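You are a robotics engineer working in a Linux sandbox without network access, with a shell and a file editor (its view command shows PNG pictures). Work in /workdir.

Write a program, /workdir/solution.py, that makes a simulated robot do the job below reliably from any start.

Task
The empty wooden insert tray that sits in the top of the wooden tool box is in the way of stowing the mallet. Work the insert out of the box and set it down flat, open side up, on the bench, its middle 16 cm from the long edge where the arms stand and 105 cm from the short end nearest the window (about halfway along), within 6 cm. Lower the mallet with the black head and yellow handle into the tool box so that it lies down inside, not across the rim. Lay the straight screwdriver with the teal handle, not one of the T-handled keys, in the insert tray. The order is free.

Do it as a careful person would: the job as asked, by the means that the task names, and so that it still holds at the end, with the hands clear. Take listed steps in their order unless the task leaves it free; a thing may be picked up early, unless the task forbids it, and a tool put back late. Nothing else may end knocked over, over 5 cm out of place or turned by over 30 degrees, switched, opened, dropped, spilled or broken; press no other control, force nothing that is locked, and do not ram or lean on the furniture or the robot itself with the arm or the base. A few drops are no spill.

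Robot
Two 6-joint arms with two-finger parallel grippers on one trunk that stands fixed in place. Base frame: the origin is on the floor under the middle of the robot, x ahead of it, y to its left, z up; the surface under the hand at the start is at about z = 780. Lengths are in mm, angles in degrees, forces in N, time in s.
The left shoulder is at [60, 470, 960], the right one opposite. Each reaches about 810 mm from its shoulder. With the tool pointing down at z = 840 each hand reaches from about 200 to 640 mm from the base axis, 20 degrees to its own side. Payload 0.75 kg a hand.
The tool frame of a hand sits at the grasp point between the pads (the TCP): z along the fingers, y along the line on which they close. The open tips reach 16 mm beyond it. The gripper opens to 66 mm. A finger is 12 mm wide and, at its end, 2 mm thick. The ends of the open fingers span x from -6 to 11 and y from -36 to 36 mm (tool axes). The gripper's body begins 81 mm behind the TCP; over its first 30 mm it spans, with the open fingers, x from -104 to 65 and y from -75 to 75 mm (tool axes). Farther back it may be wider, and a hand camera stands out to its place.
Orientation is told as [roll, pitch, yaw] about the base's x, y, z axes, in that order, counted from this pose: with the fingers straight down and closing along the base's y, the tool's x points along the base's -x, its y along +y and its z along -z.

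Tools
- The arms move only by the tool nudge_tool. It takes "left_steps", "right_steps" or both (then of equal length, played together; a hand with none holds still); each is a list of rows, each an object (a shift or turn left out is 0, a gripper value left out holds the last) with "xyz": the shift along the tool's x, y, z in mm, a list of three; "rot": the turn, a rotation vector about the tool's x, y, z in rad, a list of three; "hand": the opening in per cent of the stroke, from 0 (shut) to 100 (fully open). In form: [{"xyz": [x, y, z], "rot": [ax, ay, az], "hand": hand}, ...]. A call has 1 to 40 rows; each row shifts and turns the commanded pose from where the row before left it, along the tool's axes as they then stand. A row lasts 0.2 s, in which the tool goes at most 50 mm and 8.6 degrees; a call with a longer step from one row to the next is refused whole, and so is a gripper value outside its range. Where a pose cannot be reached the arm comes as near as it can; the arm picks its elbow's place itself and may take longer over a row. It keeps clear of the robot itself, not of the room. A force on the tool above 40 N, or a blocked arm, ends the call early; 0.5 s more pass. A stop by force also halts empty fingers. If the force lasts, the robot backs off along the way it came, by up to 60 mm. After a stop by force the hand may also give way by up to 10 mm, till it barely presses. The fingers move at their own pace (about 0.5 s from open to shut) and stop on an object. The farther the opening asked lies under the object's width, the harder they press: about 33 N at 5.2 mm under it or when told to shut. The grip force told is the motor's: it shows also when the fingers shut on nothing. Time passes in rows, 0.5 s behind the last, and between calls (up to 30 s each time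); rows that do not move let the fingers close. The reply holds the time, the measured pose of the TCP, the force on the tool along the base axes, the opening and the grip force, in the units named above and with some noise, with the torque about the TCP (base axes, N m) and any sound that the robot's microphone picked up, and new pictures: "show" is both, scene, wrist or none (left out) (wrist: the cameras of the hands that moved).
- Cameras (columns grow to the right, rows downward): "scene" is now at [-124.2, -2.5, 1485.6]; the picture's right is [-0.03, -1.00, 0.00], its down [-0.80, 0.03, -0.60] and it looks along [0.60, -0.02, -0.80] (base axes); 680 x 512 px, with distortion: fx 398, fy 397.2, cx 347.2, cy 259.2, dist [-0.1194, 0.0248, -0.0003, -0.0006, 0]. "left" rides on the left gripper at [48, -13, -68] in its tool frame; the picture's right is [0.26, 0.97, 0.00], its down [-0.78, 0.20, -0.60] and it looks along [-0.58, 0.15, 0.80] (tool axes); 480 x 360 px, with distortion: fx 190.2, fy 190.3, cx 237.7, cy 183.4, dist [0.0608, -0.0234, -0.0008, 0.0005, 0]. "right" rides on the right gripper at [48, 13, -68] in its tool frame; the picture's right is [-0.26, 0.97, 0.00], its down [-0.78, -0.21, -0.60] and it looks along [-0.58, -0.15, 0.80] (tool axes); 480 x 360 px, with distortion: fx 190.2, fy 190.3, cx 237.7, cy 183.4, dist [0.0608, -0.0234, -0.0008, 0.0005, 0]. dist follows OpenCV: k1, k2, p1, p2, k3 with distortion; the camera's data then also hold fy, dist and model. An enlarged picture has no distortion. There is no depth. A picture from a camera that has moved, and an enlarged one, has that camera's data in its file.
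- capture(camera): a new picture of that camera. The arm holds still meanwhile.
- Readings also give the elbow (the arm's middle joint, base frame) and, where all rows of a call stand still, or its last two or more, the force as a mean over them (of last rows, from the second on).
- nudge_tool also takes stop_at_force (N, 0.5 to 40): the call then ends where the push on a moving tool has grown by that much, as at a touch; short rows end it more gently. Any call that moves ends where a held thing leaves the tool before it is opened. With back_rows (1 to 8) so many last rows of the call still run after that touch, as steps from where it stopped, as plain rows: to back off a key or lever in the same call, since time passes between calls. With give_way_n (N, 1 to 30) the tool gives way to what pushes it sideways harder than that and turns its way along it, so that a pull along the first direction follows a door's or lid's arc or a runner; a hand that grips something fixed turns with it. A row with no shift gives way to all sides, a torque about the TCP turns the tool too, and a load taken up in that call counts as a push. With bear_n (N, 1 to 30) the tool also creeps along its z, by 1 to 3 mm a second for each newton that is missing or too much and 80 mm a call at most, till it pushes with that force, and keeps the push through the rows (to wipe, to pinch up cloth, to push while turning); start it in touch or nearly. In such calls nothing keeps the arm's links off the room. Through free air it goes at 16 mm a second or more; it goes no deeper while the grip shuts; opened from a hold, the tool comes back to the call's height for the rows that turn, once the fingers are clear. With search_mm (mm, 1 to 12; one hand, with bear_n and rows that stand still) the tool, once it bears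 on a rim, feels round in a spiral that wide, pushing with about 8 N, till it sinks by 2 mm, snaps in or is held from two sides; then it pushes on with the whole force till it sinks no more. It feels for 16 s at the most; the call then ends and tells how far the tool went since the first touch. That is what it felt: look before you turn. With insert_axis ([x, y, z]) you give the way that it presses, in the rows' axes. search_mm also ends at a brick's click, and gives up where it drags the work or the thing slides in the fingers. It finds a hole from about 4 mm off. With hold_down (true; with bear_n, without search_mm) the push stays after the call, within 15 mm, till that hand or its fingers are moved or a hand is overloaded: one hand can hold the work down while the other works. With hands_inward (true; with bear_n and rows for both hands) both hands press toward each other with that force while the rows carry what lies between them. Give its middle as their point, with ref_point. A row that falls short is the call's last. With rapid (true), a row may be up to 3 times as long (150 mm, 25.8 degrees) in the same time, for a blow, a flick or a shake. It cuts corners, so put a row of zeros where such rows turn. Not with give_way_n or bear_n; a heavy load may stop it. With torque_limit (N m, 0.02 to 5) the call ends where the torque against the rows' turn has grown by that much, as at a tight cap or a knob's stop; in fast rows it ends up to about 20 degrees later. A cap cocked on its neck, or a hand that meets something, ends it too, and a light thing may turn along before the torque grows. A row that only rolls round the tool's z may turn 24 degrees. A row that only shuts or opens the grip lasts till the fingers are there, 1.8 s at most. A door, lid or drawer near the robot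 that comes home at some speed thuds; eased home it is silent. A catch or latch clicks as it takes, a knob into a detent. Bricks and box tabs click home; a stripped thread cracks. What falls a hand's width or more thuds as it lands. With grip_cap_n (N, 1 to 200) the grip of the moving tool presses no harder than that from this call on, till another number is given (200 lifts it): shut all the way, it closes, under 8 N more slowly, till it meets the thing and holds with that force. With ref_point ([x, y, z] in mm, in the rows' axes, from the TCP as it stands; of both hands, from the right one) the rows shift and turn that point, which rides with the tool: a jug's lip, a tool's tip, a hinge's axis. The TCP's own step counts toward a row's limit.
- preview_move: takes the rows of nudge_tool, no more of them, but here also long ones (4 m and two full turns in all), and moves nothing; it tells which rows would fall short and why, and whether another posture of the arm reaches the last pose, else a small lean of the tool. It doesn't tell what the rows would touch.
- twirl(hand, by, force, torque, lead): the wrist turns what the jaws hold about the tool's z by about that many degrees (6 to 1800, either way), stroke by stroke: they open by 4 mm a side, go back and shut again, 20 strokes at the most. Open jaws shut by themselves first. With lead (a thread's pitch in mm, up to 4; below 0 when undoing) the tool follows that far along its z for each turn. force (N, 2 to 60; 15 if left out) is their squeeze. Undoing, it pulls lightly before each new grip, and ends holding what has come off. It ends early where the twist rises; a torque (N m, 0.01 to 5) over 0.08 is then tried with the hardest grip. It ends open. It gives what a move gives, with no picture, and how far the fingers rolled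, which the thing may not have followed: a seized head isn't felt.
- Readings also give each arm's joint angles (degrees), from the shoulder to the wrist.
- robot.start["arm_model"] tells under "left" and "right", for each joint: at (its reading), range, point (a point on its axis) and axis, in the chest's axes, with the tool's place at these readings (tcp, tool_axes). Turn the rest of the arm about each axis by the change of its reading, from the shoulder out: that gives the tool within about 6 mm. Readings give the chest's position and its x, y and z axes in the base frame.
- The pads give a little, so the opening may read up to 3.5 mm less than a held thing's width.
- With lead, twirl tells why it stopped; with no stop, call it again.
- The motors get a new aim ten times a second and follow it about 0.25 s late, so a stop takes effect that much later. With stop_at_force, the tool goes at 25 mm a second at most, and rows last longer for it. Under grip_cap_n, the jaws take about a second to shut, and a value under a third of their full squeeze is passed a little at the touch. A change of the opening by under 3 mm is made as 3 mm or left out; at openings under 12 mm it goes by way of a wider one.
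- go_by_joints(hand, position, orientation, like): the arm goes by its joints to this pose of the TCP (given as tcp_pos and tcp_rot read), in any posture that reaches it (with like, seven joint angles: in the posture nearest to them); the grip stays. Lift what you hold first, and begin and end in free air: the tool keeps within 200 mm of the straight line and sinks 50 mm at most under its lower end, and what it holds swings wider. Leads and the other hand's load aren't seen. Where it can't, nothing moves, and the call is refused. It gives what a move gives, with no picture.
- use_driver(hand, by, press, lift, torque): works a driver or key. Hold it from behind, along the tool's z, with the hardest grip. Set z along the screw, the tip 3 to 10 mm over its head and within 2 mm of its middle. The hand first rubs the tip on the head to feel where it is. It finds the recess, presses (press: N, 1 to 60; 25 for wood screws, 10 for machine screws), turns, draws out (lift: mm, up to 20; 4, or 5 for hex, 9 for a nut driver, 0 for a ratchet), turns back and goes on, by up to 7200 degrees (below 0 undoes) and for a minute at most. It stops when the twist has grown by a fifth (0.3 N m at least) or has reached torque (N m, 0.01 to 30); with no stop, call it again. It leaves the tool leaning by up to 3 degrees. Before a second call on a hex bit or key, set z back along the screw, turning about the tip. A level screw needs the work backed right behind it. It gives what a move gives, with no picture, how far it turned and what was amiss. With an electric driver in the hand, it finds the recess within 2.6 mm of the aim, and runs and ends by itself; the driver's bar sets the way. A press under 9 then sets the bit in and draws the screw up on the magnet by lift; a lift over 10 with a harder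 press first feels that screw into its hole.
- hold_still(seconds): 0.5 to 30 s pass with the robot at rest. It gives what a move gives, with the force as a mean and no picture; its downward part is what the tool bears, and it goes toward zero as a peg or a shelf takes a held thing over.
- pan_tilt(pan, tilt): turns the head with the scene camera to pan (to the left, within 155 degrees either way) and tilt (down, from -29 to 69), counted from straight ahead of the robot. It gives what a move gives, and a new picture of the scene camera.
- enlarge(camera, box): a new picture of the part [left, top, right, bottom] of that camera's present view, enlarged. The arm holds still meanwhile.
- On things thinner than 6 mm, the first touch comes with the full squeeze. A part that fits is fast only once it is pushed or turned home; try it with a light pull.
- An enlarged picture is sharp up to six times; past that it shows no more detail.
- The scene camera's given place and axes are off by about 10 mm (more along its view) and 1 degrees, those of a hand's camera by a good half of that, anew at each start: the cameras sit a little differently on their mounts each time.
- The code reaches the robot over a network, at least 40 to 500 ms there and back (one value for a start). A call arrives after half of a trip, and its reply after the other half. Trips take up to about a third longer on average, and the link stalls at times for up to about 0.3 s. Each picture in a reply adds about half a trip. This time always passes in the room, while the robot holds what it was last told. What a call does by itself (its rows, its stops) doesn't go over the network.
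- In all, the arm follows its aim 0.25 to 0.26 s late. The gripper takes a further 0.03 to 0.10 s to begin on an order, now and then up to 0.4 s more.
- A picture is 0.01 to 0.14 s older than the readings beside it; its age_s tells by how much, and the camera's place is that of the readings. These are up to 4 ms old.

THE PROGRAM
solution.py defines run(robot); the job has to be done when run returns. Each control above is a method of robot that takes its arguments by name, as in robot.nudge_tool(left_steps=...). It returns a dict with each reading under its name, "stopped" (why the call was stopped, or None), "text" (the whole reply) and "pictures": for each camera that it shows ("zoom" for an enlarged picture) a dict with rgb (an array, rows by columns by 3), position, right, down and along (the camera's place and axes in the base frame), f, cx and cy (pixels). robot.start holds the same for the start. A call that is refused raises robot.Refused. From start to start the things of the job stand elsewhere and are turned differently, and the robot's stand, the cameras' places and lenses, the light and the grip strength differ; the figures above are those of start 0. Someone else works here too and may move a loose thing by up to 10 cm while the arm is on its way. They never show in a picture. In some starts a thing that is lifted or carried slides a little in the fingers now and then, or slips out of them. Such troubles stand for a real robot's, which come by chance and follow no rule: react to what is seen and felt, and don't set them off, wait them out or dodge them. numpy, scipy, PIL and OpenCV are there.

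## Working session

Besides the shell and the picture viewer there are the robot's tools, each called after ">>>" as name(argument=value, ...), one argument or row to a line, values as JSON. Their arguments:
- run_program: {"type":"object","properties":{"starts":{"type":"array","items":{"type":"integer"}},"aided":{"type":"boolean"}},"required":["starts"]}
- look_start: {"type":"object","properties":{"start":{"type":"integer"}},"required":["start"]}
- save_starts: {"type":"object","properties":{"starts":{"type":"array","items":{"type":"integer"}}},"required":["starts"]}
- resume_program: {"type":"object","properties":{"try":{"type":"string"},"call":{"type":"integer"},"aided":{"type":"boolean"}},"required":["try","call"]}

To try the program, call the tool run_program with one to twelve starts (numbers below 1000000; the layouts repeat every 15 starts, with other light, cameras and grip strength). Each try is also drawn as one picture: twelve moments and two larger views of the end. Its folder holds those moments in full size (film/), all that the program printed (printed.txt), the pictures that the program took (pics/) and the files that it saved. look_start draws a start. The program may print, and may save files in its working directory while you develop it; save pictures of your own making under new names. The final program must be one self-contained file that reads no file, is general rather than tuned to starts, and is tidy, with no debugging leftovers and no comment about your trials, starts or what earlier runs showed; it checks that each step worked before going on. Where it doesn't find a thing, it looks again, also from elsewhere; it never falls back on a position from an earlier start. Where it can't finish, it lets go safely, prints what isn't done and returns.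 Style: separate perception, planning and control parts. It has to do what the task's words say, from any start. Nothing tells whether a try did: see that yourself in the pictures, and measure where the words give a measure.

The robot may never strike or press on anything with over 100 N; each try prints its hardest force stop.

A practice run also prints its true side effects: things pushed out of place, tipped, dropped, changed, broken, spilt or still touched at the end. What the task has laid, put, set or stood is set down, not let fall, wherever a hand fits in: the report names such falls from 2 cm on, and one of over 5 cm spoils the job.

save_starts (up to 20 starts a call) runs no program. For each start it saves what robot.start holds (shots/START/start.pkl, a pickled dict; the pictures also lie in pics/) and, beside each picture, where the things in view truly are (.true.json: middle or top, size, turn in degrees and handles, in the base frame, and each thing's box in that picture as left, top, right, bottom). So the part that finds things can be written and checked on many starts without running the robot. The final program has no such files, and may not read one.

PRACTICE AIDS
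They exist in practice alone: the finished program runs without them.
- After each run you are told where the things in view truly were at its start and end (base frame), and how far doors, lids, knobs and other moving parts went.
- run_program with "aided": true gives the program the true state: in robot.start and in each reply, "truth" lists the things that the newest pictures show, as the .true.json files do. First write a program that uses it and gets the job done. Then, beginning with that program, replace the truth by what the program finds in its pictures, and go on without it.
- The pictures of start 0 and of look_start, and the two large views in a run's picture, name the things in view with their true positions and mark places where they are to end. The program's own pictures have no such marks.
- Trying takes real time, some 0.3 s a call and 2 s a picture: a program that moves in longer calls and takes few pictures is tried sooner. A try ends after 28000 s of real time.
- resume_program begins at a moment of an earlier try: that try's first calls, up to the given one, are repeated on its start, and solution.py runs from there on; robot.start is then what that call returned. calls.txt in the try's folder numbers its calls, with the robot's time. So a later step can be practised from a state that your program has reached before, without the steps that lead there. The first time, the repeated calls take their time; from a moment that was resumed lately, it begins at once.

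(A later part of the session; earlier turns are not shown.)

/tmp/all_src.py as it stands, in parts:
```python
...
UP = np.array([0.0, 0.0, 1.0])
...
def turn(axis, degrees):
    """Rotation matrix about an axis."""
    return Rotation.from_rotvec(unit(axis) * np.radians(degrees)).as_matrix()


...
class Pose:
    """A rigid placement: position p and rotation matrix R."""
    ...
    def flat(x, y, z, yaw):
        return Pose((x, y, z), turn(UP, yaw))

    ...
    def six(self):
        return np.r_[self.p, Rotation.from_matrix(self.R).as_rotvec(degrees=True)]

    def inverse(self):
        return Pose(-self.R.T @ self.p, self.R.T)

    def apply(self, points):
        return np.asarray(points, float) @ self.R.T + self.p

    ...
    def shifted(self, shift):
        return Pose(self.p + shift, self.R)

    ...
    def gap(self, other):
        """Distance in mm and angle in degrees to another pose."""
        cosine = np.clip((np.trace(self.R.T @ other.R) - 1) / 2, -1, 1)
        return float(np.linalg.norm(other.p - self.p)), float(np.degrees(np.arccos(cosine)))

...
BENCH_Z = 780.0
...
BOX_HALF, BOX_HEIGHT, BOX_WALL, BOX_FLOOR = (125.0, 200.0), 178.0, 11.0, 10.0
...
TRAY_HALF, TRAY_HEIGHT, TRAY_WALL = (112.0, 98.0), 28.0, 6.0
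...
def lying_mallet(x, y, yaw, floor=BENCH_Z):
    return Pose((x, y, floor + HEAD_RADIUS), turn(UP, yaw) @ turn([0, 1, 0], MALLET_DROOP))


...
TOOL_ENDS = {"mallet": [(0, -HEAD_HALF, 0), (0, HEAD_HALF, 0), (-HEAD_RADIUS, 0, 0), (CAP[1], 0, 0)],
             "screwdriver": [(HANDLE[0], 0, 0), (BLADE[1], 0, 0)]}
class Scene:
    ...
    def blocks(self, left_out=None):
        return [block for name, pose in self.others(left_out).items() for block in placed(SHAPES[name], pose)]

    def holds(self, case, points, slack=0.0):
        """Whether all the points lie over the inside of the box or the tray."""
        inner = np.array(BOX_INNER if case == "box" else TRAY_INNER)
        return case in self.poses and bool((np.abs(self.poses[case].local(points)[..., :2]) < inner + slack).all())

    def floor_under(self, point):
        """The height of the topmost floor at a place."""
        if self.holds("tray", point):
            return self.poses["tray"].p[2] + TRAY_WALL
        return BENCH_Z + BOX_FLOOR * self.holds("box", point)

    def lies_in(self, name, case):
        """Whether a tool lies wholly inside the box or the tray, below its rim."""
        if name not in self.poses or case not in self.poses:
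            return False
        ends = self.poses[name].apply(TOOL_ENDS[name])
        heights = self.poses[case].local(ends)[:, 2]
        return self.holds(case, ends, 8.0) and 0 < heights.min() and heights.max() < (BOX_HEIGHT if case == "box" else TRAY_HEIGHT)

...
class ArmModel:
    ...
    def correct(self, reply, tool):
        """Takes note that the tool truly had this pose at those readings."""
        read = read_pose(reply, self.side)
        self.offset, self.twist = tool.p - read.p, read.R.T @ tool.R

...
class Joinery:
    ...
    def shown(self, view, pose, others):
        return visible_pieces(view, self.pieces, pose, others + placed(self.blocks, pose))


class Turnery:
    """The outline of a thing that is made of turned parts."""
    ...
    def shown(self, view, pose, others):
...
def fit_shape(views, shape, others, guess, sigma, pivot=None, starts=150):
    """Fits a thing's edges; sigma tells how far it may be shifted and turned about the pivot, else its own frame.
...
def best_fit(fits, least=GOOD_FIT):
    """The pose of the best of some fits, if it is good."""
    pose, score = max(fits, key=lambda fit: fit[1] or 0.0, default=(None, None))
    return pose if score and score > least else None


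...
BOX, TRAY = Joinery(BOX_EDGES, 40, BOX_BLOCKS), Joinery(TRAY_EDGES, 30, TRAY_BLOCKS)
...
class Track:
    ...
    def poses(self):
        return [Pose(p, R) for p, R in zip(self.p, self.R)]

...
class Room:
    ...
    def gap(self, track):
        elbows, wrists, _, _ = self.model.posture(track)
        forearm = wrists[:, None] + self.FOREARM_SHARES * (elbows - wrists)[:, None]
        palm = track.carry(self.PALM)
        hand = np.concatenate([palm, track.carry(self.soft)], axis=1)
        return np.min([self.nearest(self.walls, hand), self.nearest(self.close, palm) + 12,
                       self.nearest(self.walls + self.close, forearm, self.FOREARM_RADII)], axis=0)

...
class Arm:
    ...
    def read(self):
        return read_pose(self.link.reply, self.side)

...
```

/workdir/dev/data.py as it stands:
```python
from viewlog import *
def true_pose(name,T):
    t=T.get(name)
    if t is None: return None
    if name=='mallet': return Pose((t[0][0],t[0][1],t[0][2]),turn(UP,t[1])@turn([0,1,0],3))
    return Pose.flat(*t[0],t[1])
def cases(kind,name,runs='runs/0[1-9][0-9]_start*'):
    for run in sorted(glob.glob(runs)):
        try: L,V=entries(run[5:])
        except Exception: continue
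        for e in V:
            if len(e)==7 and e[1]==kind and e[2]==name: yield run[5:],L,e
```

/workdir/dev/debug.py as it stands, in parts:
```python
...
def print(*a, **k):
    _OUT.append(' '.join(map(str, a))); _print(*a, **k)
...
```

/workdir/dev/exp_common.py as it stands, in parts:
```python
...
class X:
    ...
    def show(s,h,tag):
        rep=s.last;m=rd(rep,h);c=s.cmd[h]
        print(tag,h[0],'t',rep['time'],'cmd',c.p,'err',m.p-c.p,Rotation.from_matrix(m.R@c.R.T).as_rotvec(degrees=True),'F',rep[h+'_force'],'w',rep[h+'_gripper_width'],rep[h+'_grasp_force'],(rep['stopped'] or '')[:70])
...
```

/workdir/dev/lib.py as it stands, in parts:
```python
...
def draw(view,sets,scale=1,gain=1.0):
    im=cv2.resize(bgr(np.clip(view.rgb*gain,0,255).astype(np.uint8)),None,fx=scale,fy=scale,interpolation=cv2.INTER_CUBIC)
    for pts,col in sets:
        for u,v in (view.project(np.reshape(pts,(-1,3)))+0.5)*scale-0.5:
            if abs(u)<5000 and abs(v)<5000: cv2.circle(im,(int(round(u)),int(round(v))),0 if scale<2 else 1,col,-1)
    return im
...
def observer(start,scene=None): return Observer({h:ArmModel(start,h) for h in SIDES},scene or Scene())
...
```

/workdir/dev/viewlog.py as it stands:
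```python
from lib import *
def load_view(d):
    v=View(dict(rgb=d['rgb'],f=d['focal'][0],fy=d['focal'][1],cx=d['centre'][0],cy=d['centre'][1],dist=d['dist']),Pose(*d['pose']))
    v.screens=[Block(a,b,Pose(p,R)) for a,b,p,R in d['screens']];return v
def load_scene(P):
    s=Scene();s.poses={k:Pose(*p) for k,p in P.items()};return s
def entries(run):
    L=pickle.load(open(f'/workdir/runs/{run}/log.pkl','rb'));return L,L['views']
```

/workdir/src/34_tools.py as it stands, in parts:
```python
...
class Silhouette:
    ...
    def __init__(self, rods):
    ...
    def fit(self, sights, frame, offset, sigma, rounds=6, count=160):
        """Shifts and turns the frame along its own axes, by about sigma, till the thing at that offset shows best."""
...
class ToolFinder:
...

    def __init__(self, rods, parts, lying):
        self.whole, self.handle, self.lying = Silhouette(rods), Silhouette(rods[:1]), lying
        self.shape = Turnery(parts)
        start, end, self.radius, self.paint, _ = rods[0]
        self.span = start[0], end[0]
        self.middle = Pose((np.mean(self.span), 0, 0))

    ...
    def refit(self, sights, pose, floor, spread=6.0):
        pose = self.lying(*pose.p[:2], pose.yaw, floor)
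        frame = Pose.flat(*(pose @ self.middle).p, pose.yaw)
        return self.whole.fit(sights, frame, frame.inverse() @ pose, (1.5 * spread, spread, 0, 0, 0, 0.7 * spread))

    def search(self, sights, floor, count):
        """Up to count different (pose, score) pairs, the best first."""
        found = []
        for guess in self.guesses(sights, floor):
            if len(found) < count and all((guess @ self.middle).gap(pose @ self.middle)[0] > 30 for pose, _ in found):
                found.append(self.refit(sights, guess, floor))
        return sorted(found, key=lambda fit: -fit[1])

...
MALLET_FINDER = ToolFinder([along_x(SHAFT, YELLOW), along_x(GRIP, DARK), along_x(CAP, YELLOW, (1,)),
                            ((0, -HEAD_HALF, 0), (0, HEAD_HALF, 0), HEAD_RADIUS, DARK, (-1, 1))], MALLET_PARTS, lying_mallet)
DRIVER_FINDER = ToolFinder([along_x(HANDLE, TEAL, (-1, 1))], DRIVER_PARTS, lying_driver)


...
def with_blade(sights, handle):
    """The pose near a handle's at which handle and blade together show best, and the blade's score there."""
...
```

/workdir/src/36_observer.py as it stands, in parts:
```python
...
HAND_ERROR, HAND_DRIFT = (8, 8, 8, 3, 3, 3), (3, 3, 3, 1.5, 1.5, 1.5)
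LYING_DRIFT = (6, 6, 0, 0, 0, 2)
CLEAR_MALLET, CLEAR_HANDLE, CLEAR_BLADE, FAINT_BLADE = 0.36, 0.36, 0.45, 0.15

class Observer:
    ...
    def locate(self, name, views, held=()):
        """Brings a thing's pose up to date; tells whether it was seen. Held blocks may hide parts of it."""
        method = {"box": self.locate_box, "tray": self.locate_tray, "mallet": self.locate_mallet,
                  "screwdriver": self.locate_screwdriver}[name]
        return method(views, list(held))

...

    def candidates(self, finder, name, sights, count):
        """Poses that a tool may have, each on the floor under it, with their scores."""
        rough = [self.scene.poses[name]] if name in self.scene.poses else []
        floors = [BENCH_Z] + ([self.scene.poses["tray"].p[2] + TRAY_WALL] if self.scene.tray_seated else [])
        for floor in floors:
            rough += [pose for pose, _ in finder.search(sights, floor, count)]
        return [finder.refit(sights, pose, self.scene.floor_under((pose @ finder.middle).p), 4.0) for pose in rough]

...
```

```bash
cd /workdir && python - <<'E'
def sub(path, old, new):
    s=open(path).read(); assert s.count(old)==1, (path, old[:60], s.count(old)); open(path,'w').write(s.replace(old,new))
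p='src/36_observer.py'
s=open(p).read()
a=s.index('    def candidates(self')
s=s[:a]+'''    def candidates(self, name, sights):
        """Different poses that a tool may have by its paint, each on the floor under it, the likeliest first."""
        finder, found = FINDERS[name], []
        rough = [self.scene.poses[name]] if name in self.scene.poses else []
        for floor in [BENCH_Z] + ([self.scene.poses["tray"].p[2] + TRAY_WALL] if self.scene.tray_seated else []):
            rough += [pose for pose, _ in finder.search(sights, floor)]
        fits = [finder.refit(sights, pose, self.scene.floor_under((pose @ finder.middle).p), 4.0) for pose in rough]
        for pose, score in sorted(fits, key=lambda fit: -fit[1]):
            if score > FAINT_PAINT and all(sum(pose.gap(other)) > 25 for other in found):
                found.append(pose)
        return found

    def suspects(self, name, view):
        """The middles of what might be a tool in a view."""
        return [pose.apply(np.mean(TOOL_ENDS[name][-2:], axis=0)) for pose in self.candidates(name, self.sights(name, [view]))]

    def fit_mallet(self, views, held, sigma, pivot=None):
        """The mallet's pose, free by sigma about the pivot or else its middle; None if it doesn't show."""
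        sights, others = self.sights("mallet", views, held), self.scene.blocks("mallet") + list(held)

        def confirm(guess):
            return MALLET_FINDER.confirm(sights, others, guess, sigma, Pose(pivot or (guess @ MALLET_FINDER.middle).p))

        known = [self.scene.poses["mallet"]] if "mallet" in self.scene.poses else []
        rough = best_fit([confirm(guess) for guess in known + self.candidates("mallet", sights)[:3]], 0.3)
        least = SURE_TOOL if self.scene.lies_in("mallet", "box") else CLEAR_TOOL
        return rough and best_fit([confirm(rough @ Pose((along, 0, 0))) for along in (0, -12, 12)], least)

    def locate_mallet(self, views, held=()):
        mallet = self.fit_mallet(views, held, LYING_DRIFT)
        if mallet:
            self.scene.poses["mallet"] = mallet
        return mallet is not None

    def locate_by_hand(self, name, side, reply):
        """Finds a tool with a hand's camera alone. What keeps the mallet from lying flat on the bench is that hand's error."""
        view, tool = self.view(reply, side), self.models[side].tool(reply)
        if name != "mallet":
            return self.locate(name, [view])
        mallet = self.fit_mallet([view], (), HAND_ERROR, tuple(tool.p))
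        if mallet and not self.scene.holds("box", mallet.p, BOX_WALL):
            level = lying_mallet(0, 0, mallet.yaw)
            motion = Pose(tool.p, level.R @ mallet.R.T) @ Pose(-tool.p)
            motion = motion.shifted(UP * (level.p[2] - motion.apply(mallet.p)[2]))
            distance, angle = tool.gap(motion @ tool)
            if distance > 25 or angle > 12:
                return False
            self.models[side].correct(reply, motion @ tool)
            mallet = motion @ mallet
        if mallet:
            self.scene.poses["mallet"] = mallet
        return mallet is not None

    def locate_screwdriver(self, views, held=()):
        """A screwdriver is told from the keys by its outline and by the blade that goes on in line with its handle."""
        sights, others = self.sights("screwdriver", views, held), self.scene.blocks("screwdriver") + list(held)
        known = self.scene.poses.get("screwdriver")
        options = []
        for handle, way in itertools.product(self.candidates("screwdriver", sights), (0, 180)):
            pose, blade = with_blade(sights, handle @ Pose.flat(0, 0, 0, way))
            if known is not None and sum(pose.gap(known)) < 35 and blade < 0:
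                blade = 0.8
            if blade > CLEAR_TOOL:
                pose, score = DRIVER_FINDER.confirm(sights, others, pose, (5, 3, 0, 0, 0, 2.5), pose @ Pose((30, 0, 0)))
                options.append((pose, score * blade))
        driver = best_fit(options, CLEAR_TOOL)
        if driver:
            self.scene.poses["screwdriver"] = driver
        return driver is not None

    def held_pose(self, name, views, tool, held):
        """Where a held thing is in the tool frame, starting from where it is thought to be; None if it doesn't show.

        A tool can slide between the pads and swing about the line on which they close. The last view is the hand's.
        """
        others = self.scene.blocks(name)
        if name == "tray":
            pose = best_fit([fit_shape(views, TRAY, others, tool @ held, (6, 4, 6, 3, 4, 1.5), starts=300)], 0.45)
        else:
            sights, pinch = self.sights(name, views[-1:]), tool.shifted(tool.R[:, 2] * held_axis_depth(held))
            guesses = [pinch @ Pose(R=turn([0, 1, 0], swing)) @ pinch.inverse() @ tool @ held for swing in (0, -12, 12, -25, 25)]
            pose = best_fit([FINDERS[name].confirm(sights, others, guess, (6, 1, 3, 2, 4, 1), pinch) for guess in guesses], CLEAR_TOOL)
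        return pose and tool.inverse() @ pose
'''
s=s.replace("sights, pinch = self.sights(name, views[-1:]), tool.shifted(tool.R[:, 2] * held_axis_depth(held))","sights = self.sights(name, views[-1:])\n            pinch = Pose((tool @ held).apply(held.inverse().p * [1, 0, 0]), tool.R)")
s=s.replace("CLEAR_MALLET, CLEAR_HANDLE, CLEAR_BLADE, FAINT_BLADE = 0.36, 0.36, 0.45, 0.15","FAINT_PAINT, CLEAR_TOOL, SURE_TOOL = 0.22, 0.48, 0.65")
open(p,'w').write(s)
p='src/34_tools.py'
sub(p,"def __init__(self, rods, parts, lying):","def __init__(self, rods, parts, lying, lookalikes):")
sub(p,"        self.shape = Turnery(parts)\n","        self.shape, self.lookalikes = Turnery(parts), lookalikes\n")
sub(p,'''    def search(self, sights, floor, count):
        """Up to count different (pose, score) pairs, the best first."""''','''    def search(self, sights, floor):
        """Different (pose, score) pairs, the best first, enough to hold the tool besides its lookalikes."""''')
sub(p,"if len(found) < count and all(","if len(found) <= self.lookalikes and all(")
sub(p,"MALLET_PARTS, lying_mallet)","MALLET_PARTS, lying_mallet, 2)")
sub(p,"DRIVER_PARTS, lying_driver)\n","DRIVER_PARTS, lying_driver, 6)\nFINDERS = {\"mallet\": MALLET_FINDER, \"screwdriver\": DRIVER_FINDER}\n")
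E
cat > dev/t30.py <<'E'
from data import *
import time
seen=set()
for run,L,(n,kind,name,vs,P,a,T) in cases('locate','screwdriver'):
    if T[name] is None: continue
    views=[load_view(v) for v in vs];wrist=views[0].size[0]==480
    key=(run,T[name][0].round(-1).tobytes(),wrist and views[0].pose.p.round(-2).tobytes())
    if key in seen: continue
    seen.add(key)
    sc=load_scene(P);ob=observer(L['start'],sc);t=true_pose(name,T)
    if not wrist: sc.poses.pop(name,None)
    t0=time.time();r=ob.locate(name,views)
    print(run[4:],n,'W' if wrist else 'H',r,(t.inverse()@sc.poses[name]).six()[[0,1,2,5]] if r else '',f'{time.time()-t0:.0f}s', '' if wrist else [int(np.linalg.norm(p-t.apply((42,0,0)))) for p in ob.suspects(name,views[0])])
E
python dev/t30.py
```

```text
start1 16 H True [ 3.2 10.   0.   1.3] 2s [10, 83, 237, 293, 342]
start1 16 H True [1.7 8.5 0.  0.4] 2s [9, 235, 296, 344]
start1 134 W True [4.6 2.5 0.  0.7] 0s 
start1 156 W True [ 8.   6.1  0.  -0. ] 0s 
start1 161 H True [7.9 3.2 0.  0.2] 2s [10, 75, 369, 565, 457]
start5 16 H True [ 8.1 -0.9  0.  -0.3] 3s [4, 79, 291, 254, 322, 288, 211]
start5 39 W True [-0.5  1.6  0.   0.1] 0s 
start5 57 W True [-0.9 -0.7 -0.  -0.9] 0s 
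start5 62 H True [-1.  -2.4 -0.  -0.6] 2s [2, 84, 394, 547, 474, 581]
start45 16 H True [-7.9 -1.3  0.   0.1] 2s [6, 343, 410]
start45 145 W True [-3.4 -5.4  0.   0. ] 0s 
start45 162 W True [-5.1 -0.7  0.  -0.1] 0s 
start45 167 H True [-4.3  1.3  0.  -0.4] 2s [4, 455, 509, 478]
start47 14 H True [ 0.7  9.1  0.  -0.3] 1s [7, 279, 236]
start47 119 W True [-1.7 11.5  0.  -2.4] 0s 
start47 139 W True [ 3.7  6.6  0.  -1.1] 0s 
start47 142 H True [5.1 3.9 0.  0.2] 1s [2, 547, 397]
start48 16 H True [-4.8 -1.7  0.  -0.9] 3s [2, 84, 196, 39, 269, 170]
start49 15 H True [-7.9  6.3  0.  -0. ] 2s [6, 276, 302]
start49 101 W True [-5.3  1.   0.  -0.1] 0s 
start49 117 W True [-0.2  4.5  0.  -1.3] 0s 
start49 121 H True [ 0.5  4.5  0.  -0.3] 1s [1, 471, 431]
start50 16 H True [10.1 -6.   0.   0.1] 3s [8, 286, 311]
start50 117 W True [ 0.8 -1.   0.   0. ] 0s 
start50 138 W True [ 7.3  2.2  0.  -1. ] 0s 
start50 143 H True [ 8.4  4.7  0.  -0.9] 2s [5, 82, 389, 488, 455]
start53 15 H False  1s [84, 283, 361]
start53 18 W True [-1.2 -3.1  0.   0.2] 0s 
start53 115 W True [-2.9 -4.4  0.  -0.4] 0s 
start53 132 W True [ 2.  -0.7  0.  -0.2] 0s 
start53 136 H True [ 7.9 -5.9  0.   0.8] 1s [6, 81, 439, 550]
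start48 16 H False  3s [84, 198, 115, 296, 180, 205]
```

```bash
cd /workdir && python - <<'E'
def sub(path, old, new):
    s=open(path).read(); assert s.count(old)==1, (path, old[:60], s.count(old)); open(path,'w').write(s.replace(old,new))
sub('src/36_observer.py','''        """The middles of what might be a tool in a view."""
        return [pose.apply(np.mean(TOOL_ENDS[name][-2:], axis=0)) for pose in self.candidates(name, self.sights(name, [view]))]''','''        """The middles of the handles of what might be a tool in a view."""
        return [(pose @ FINDERS[name].middle).p for pose in self.candidates(name, self.sights(name, [view]))]''')
E
cat > dev/t31.py <<'E'
from data import *
import time
nm=sys.argv[1];seen=set()
for run,L,(n,kind,name,vs,P,a,T) in cases('held_pose',nm):
    views=[load_view(v) for v in vs];sc=load_scene(P);ob=observer(L['start'],sc);tool,held=Pose(*a[0]),Pose(*a[1])
    if run not in seen or n>last+15: first=held
    seen.add(run);last=n
    t=true_pose(name,T)
    r=ob.held_pose(name,views,tool,first)
    def hd(h):
        q=h.inverse();return f"along {q.p[0]:.0f} off {q.p[1]:.0f},{q.p[2]:.0f} swing {np.degrees(np.arcsin(h.R[2,0])):.0f} roll {np.degrees(np.arcsin(h.R[2,1])):.0f}"
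    print(run[4:],n,'x>head' if first.R[0,0]<0 else 'x>end','| plan',hd(first),'| now',r and hd(r)+f" tilt {np.degrees(np.arcsin((tool@r).R[2,0])):.0f}",'true',T[name][2])
    if r: first=r
E
python dev/t31.py mallet; python dev/t31.py screwdriver
```

```text
start1 92 x>head | plan along 59 off -0,-2 swing 20 roll -0 | now None true 13
start1 94 x>head | plan along 59 off -0,-2 swing 20 roll -0 | now None true 13
start1 96 x>head | plan along 59 off -0,-2 swing 20 roll -0 | now None true 10
start1 98 x>head | plan along 59 off -0,-2 swing 20 roll -0 | now None true 7
start1 100 x>head | plan along 59 off -0,-2 swing 20 roll -0 | now None true 4
start1 102 x>head | plan along 59 off -0,-2 swing 20 roll -0 | now None true 3
start1 83 x>end | plan along 58 off -0,-0 swing 25 roll -14 | now None true 1
start1 86 x>end | plan along 58 off -0,-0 swing 25 roll -14 | now None true 4
start1 112 x>head | plan along 58 off -0,-2 swing -0 roll 0 | now None true 1
start1 114 x>head | plan along 58 off -0,-2 swing -0 roll 0 | now None true 26
start45 73 x>end | plan along 58 off -0,-2 swing -10 roll 0 | now along 62 off 0,6 swing -14 roll -1 tilt 1 true 0
start45 76 x>end | plan along 62 off 0,6 swing -14 roll -1 | now along 63 off 0,6 swing -15 roll -2 tilt 35 true 38
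start45 78 x>end | plan along 63 off 0,6 swing -15 roll -2 | now along 63 off 0,6 swing -15 roll -2 tilt 24 true 28
start45 81 x>end | plan along 63 off 0,6 swing -15 roll -2 | now along 63 off 0,6 swing -15 roll -3 tilt 29 true 37
start45 82 x>end | plan along 63 off 0,6 swing -15 roll -3 | now along 63 off 0,6 swing -15 roll -3 tilt 29 true 38
start45 85 x>end | plan along 63 off 0,6 swing -15 roll -3 | now along 63 off 0,7 swing -15 roll -3 tilt -0 true 27
start45 116 x>end | plan along 58 off -0,-2 swing -10 roll 0 | now None true 16
start45 120 x>end | plan along 58 off -0,-2 swing -10 roll 0 | now along 50 off 0,8 swing -28 roll 1 tilt -0 true 2
start45 123 x>end | plan along 50 off 0,8 swing -28 roll 1 | now along 50 off 1,8 swing -28 roll 1 tilt 6 true 11
start47 79 x>head | plan along 60 off 3,5 swing -20 roll -33 | now None true 20
start48 78 x>head | plan along 58 off -0,-2 swing -0 roll 0 | now None true 1
start48 80 x>head | plan along 58 off -0,-2 swing -0 roll 0 | now None true 21
start48 82 x>head | plan along 58 off -0,-2 swing -0 roll 0 | now None true 3
start49 69 x>head | plan along 59 off -0,-2 swing 20 roll -0 | now None true 18
start49 71 x>head | plan along 59 off -0,-2 swing 20 roll -0 | now None true 31
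start49 72 x>head | plan along 59 off -0,-2 swing 20 roll -0 | now None true 32
start50 83 x>end | plan along 79 off -0,-2 swing -30 roll 0 | now None true 19
start50 85 x>end | plan along 79 off -0,-2 swing -30 roll 0 | now None true 20
start50 87 x>end | plan along 79 off -0,-2 swing -30 roll 0 | now None true 23
start50 89 x>end | plan along 79 off -0,-2 swing -30 roll 0 | now None true 26
start50 92 x>end | plan along 79 off -0,-2 swing -30 roll 0 | now None true 10
start1 147 x>head | plan along 11 off 0,9 swing -10 roll -0 | now along 10 off -0,12 swing -11 roll -0 tilt 1 true 8
start1 149 x>head | plan along 10 off -0,12 swing -11 roll -0 | now along 11 off -1,14 swing -12 roll -1 tilt 0 true 6
start5 47 x>head | plan along 7 off 0,10 swing 10 roll -0 | now along 4 off -0,12 swing 9 roll 0 tilt 0 true 2
start5 49 x>head | plan along 4 off -0,12 swing 9 roll 0 | now along 4 off -0,11 swing 10 roll 0 tilt -9 true 9
start5 51 x>head | plan along 4 off -0,11 swing 10 roll 0 | now along 4 off -0,11 swing 11 roll 0 tilt -1 true 4
start45 154 x>head | plan along 9 off -2,12 swing 0 roll 10 | now along 8 off -2,11 swing 1 roll 10 tilt -0 true 0
start45 156 x>head | plan along 8 off -2,11 swing 1 roll 10 | now along 9 off -2,11 swing 0 roll 10 tilt 5 true 4
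start47 126 x>end | plan along 26 off 0,11 swing -30 roll -0 | now along 22 off -0,12 swing -31 roll -0 tilt 0 true 1
start47 129 x>end | plan along 22 off -0,12 swing -31 roll -0 | now along 21 off -0,12 swing -28 roll -1 tilt -4 true 1
start47 131 x>end | plan along 21 off -0,12 swing -28 roll -1 | now along 20 off -1,10 swing -27 roll -1 tilt -4 true 1
start47 133 x>end | plan along 20 off -1,10 swing -27 roll -1 | now along 21 off -0,11 swing -30 roll -0 tilt -1 true 1
start49 108 x>head | plan along 11 off 2,12 swing -10 roll -10 | now along 7 off 3,18 swing -2 roll -10 tilt -7 true 1
start49 111 x>head | plan along 7 off 3,18 swing -2 roll -10 | now along 7 off 3,21 swing -3 roll -10 tilt -1 true 3
start50 125 x>end | plan along 3 off -0,9 swing 0 roll 0 | now along 2 off -0,6 swing 6 roll 1 tilt -6 true 4
start50 127 x>end | plan along 2 off -0,6 swing 6 roll 1 | now along 2 off -1,3 swing 10 roll 2 tilt -6 true 7
start50 130 x>end | plan along 2 off -1,3 swing 10 roll 2 | now along 2 off -1,5 swing 4 roll 2 tilt 1 true 9
start53 123 x>end | plan along 3 off 0,9 swing 0 roll 0 | now along 5 off 0,14 swing 3 roll 0 tilt -3 true 10
start53 125 x>end | plan along 5 off 0,14 swing 3 roll 0 | now along 3 off -1,13 swing 23 roll 4 tilt -24 true 10
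```

```bash
cd /workdir && cat > dev/t32.py <<'E'
from data import *
want={('start1',112),('start1',114),('start48',78),('start50',83),('start45',116),('start49',69)}
ims=[];seen=set()
for run,L,(n,kind,name,vs,P,a,T) in cases('held_pose','mallet'):
    if (run[4:],n) not in want: continue
    v=load_view(vs[-1]);sc=load_scene(P);tool,held=Pose(*a[0]),Pose(*a[1])
    pcs=MALLET_FINDER.shape.shown(v,tool@held,sc.blocks(name))
    print(run,n,len(pcs),T[name][2])
    ims.append(draw(v,[((tool@held).apply(pcs),(0,0,255))],1))
cv2.imwrite('view/a.png',np.vstack([np.hstack(ims[:3]),np.hstack(ims[3:6])]))
E
python dev/t32.py
```

```text
014_start1 112 63 1
014_start1 114 66 26
015_start45 116 32 16
015_start48 78 54 1
015_start49 69 32 18
015_start50 83 34 19
```

View /workdir/view/a.png

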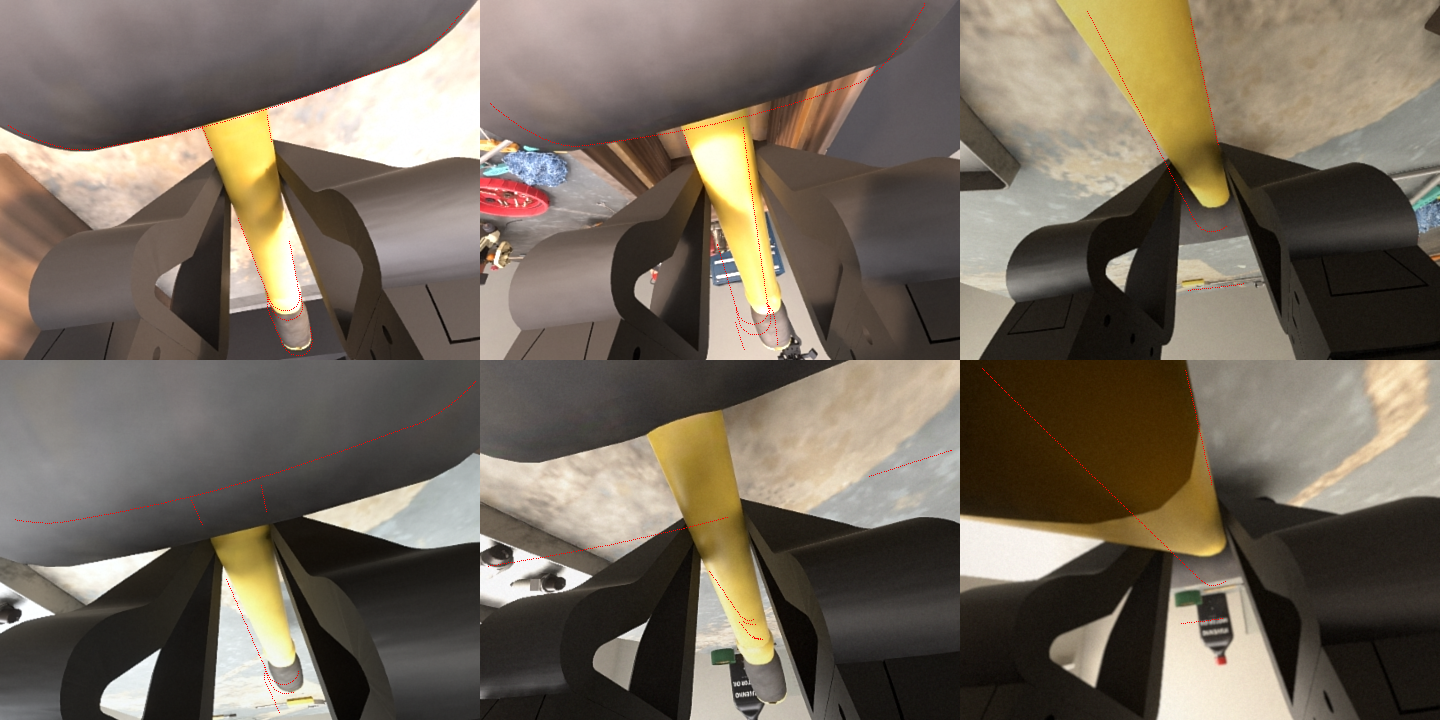

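```bash
cd /workdir && cat > dev/t33.py <<'E'
from data import *
import time
seen=set();F=MALLET_FINDER
for run,L,(n,kind,name,vs,P,a,T) in cases('held_pose','mallet'):
    views=[load_view(v) for v in vs];sc=load_scene(P);tool,held=Pose(*a[0]),Pose(*a[1])
    if run not in seen or n>last+15: first=held
    elif n<=last+2 and run[4:]!='start48' and run[4:]!='start49' : continue
    seen.add(run);last=n
    pinch=Pose((tool@first).apply(first.inverse().p*[1,0,0]),tool.R);others=sc.blocks(name)
    def hd(h):
        q=h.inverse();return f"{q.p[0]:.0f},{q.p[2]:.0f},s{np.degrees(np.arcsin(h.R[2,0])):.0f}"
    out=[];t0=time.time()
    for sw,al in itertools.product((0,-10,10,-20,20,-30,30),(0,-12,12)):
        g=pinch@Pose(R=turn([0,1,0],sw))@pinch.inverse()@tool@first@Pose((al,0,0))
        p,e=fit_shape(views[-1:],F.shape,others,g,(5,.7,3,2,3,1),pinch,100)
        out.append((e or 0,len(F.shape.shown(views[-1],p,others)),p))
    out.sort(key=lambda o:-o[0]*o[1]/(o[1]+10));u=[]
    for o in out:
        if all(sum(o[2].gap(q[2]))>8 for q in u): u.append(o)
    print(run[4:],n,'H' if first.R[0,0]<0 else 'E',hd(first),'true',T[name][2],'|',' | '.join(f"e{e:.2f} n{k} {hd(tool.inverse()@p)} t{np.degrees(np.arcsin(p.R[2,0])):.0f}" for e,k,p in u[:3]),f'{time.time()-t0:.0f}s')
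E
python dev/t33.py
```

```text
start1 92 H 59,-2,s20 true 13 | e0.67 n53 79,0,s6 t10 | e0.49 n57 81,0,s16 t1 | e0.44 n58 78,-6,s-2 t18 1s
start1 96 H 59,-2,s20 true 10 | e0.67 n52 78,-0,s6 t7 | e0.50 n30 49,-4,s9 t4 | e0.42 n56 78,-7,s-6 t19 1s
start1 100 H 59,-2,s20 true 4 | e0.74 n51 78,-0,s6 t2 | e0.56 n32 49,-4,s9 t-1 | e0.49 n56 81,-1,s16 t-8 1s
start1 83 E 58,-0,s25 true 1 | e0.69 n27 61,-2,s22 t-1 | e0.64 n23 64,-0,s17 t5 | e0.51 n35 73,-0,s2 t20 1s
start1 86 E 58,-0,s25 true 4 | e0.78 n26 61,-2,s21 t-1 | e0.74 n24 64,0,s18 t3 | e0.61 n27 45,1,s17 t3 1s
start1 112 H 58,-2,s-0 true 1 | e0.77 n64 59,-2,s2 t-5 | e0.60 n59 66,-7,s11 t-14 | e0.59 n34 39,-3,s2 t-5 1s
start45 73 E 58,-2,s-10 true 0 | e0.82 n30 62,6,s-14 t1 | e0.77 n30 56,4,s-11 t-2 | e0.70 n30 67,5,s-12 t-1 1s
start45 76 E 58,-2,s-10 true 38 | e0.88 n30 61,6,s-14 t35 | e0.83 n30 51,5,s-13 t33 | e0.62 n31 69,2,s-19 t40 1s
start45 81 E 58,-2,s-10 true 37 | e0.89 n30 61,6,s-14 t29 | e0.81 n30 49,2,s-15 t29 | e0.78 n29 45,4,s-12 t26 1s
start45 85 E 58,-2,s-10 true 27 | e0.80 n30 62,6,s-14 t-1 | e0.71 n29 43,4,s-11 t-3 | e0.57 n33 59,-1,s-26 t9 1s
start45 116 E 58,-2,s-10 true 16 | e0.70 n30 65,9,s-29 t16 | e0.69 n30 52,9,s-28 t15 | e0.64 n29 41,8,s-27 t14 1s
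start45 120 E 58,-2,s-10 true 2 | e0.87 n30 53,8,s-28 t-0 | e0.79 n34 55,2,s-35 t7 | e0.79 n34 63,2,s-35 t7 1s
start45 123 E 58,-2,s-10 true 11 | e0.90 n30 66,7,s-28 t6 | e0.88 n30 54,8,s-28 t7 | e0.85 n30 60,6,s-26 t5 1s
start47 79 H 60,5,s-20 true 20 | e0.36 n51 78,3,s-54 t29 | e0.31 n44 44,3,s13 t-29 | e0.27 n52 63,3,s-55 t30 1s
start48 78 H 58,-2,s-0 true 1 | e0.64 n41 63,-3,s20 t-23 | e0.62 n35 46,1,s7 t-10 | e0.52 n29 52,-5,s8 t-11 1s
start48 80 H 58,-2,s-0 true 21 | e0.62 n47 58,-5,s14 t-2 | e0.63 n35 46,1,s7 t5 | e0.53 n46 63,-5,s18 t-6 1s
start48 82 H 58,-2,s-0 true 3 | e0.70 n34 47,-1,s6 t-11 | e0.60 n43 62,-6,s17 t-22 | e0.54 n23 45,-9,s-5 t0 1s
start49 69 H 59,-2,s20 true 18 | e0.80 n46 73,2,s1 t16 | e0.55 n49 75,-1,s11 t6 | e0.48 n40 70,-6,s28 t-11 1s
start49 71 H 59,-2,s20 true 31 | e0.70 n46 73,0,s-0 t28 | e0.55 n50 77,-5,s13 t14 | e0.51 n48 47,4,s-0 t28 1s
start49 72 H 59,-2,s20 true 32 | e0.73 n44 73,1,s-1 t28 | e0.50 n49 45,5,s-0 t28 | e0.50 n49 76,-0,s12 t15 1s
start50 83 E 79,-2,s-30 true 19 | e0.70 n28 71,1,s-46 t13 | e0.69 n24 62,1,s-46 t13 | e0.53 n27 84,-2,s-43 t10 1s
start50 87 E 79,-2,s-30 true 23 | e0.77 n27 72,2,s-47 t18 | e0.74 n26 85,2,s-47 t18 | e0.66 n23 64,2,s-47 t18 1s
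start50 92 E 79,-2,s-30 true 10 | e0.78 n24 74,2,s-48 t-4 | e0.76 n25 85,2,s-48 t-4 | e0.73 n22 63,2,s-48 t-3 1s
```

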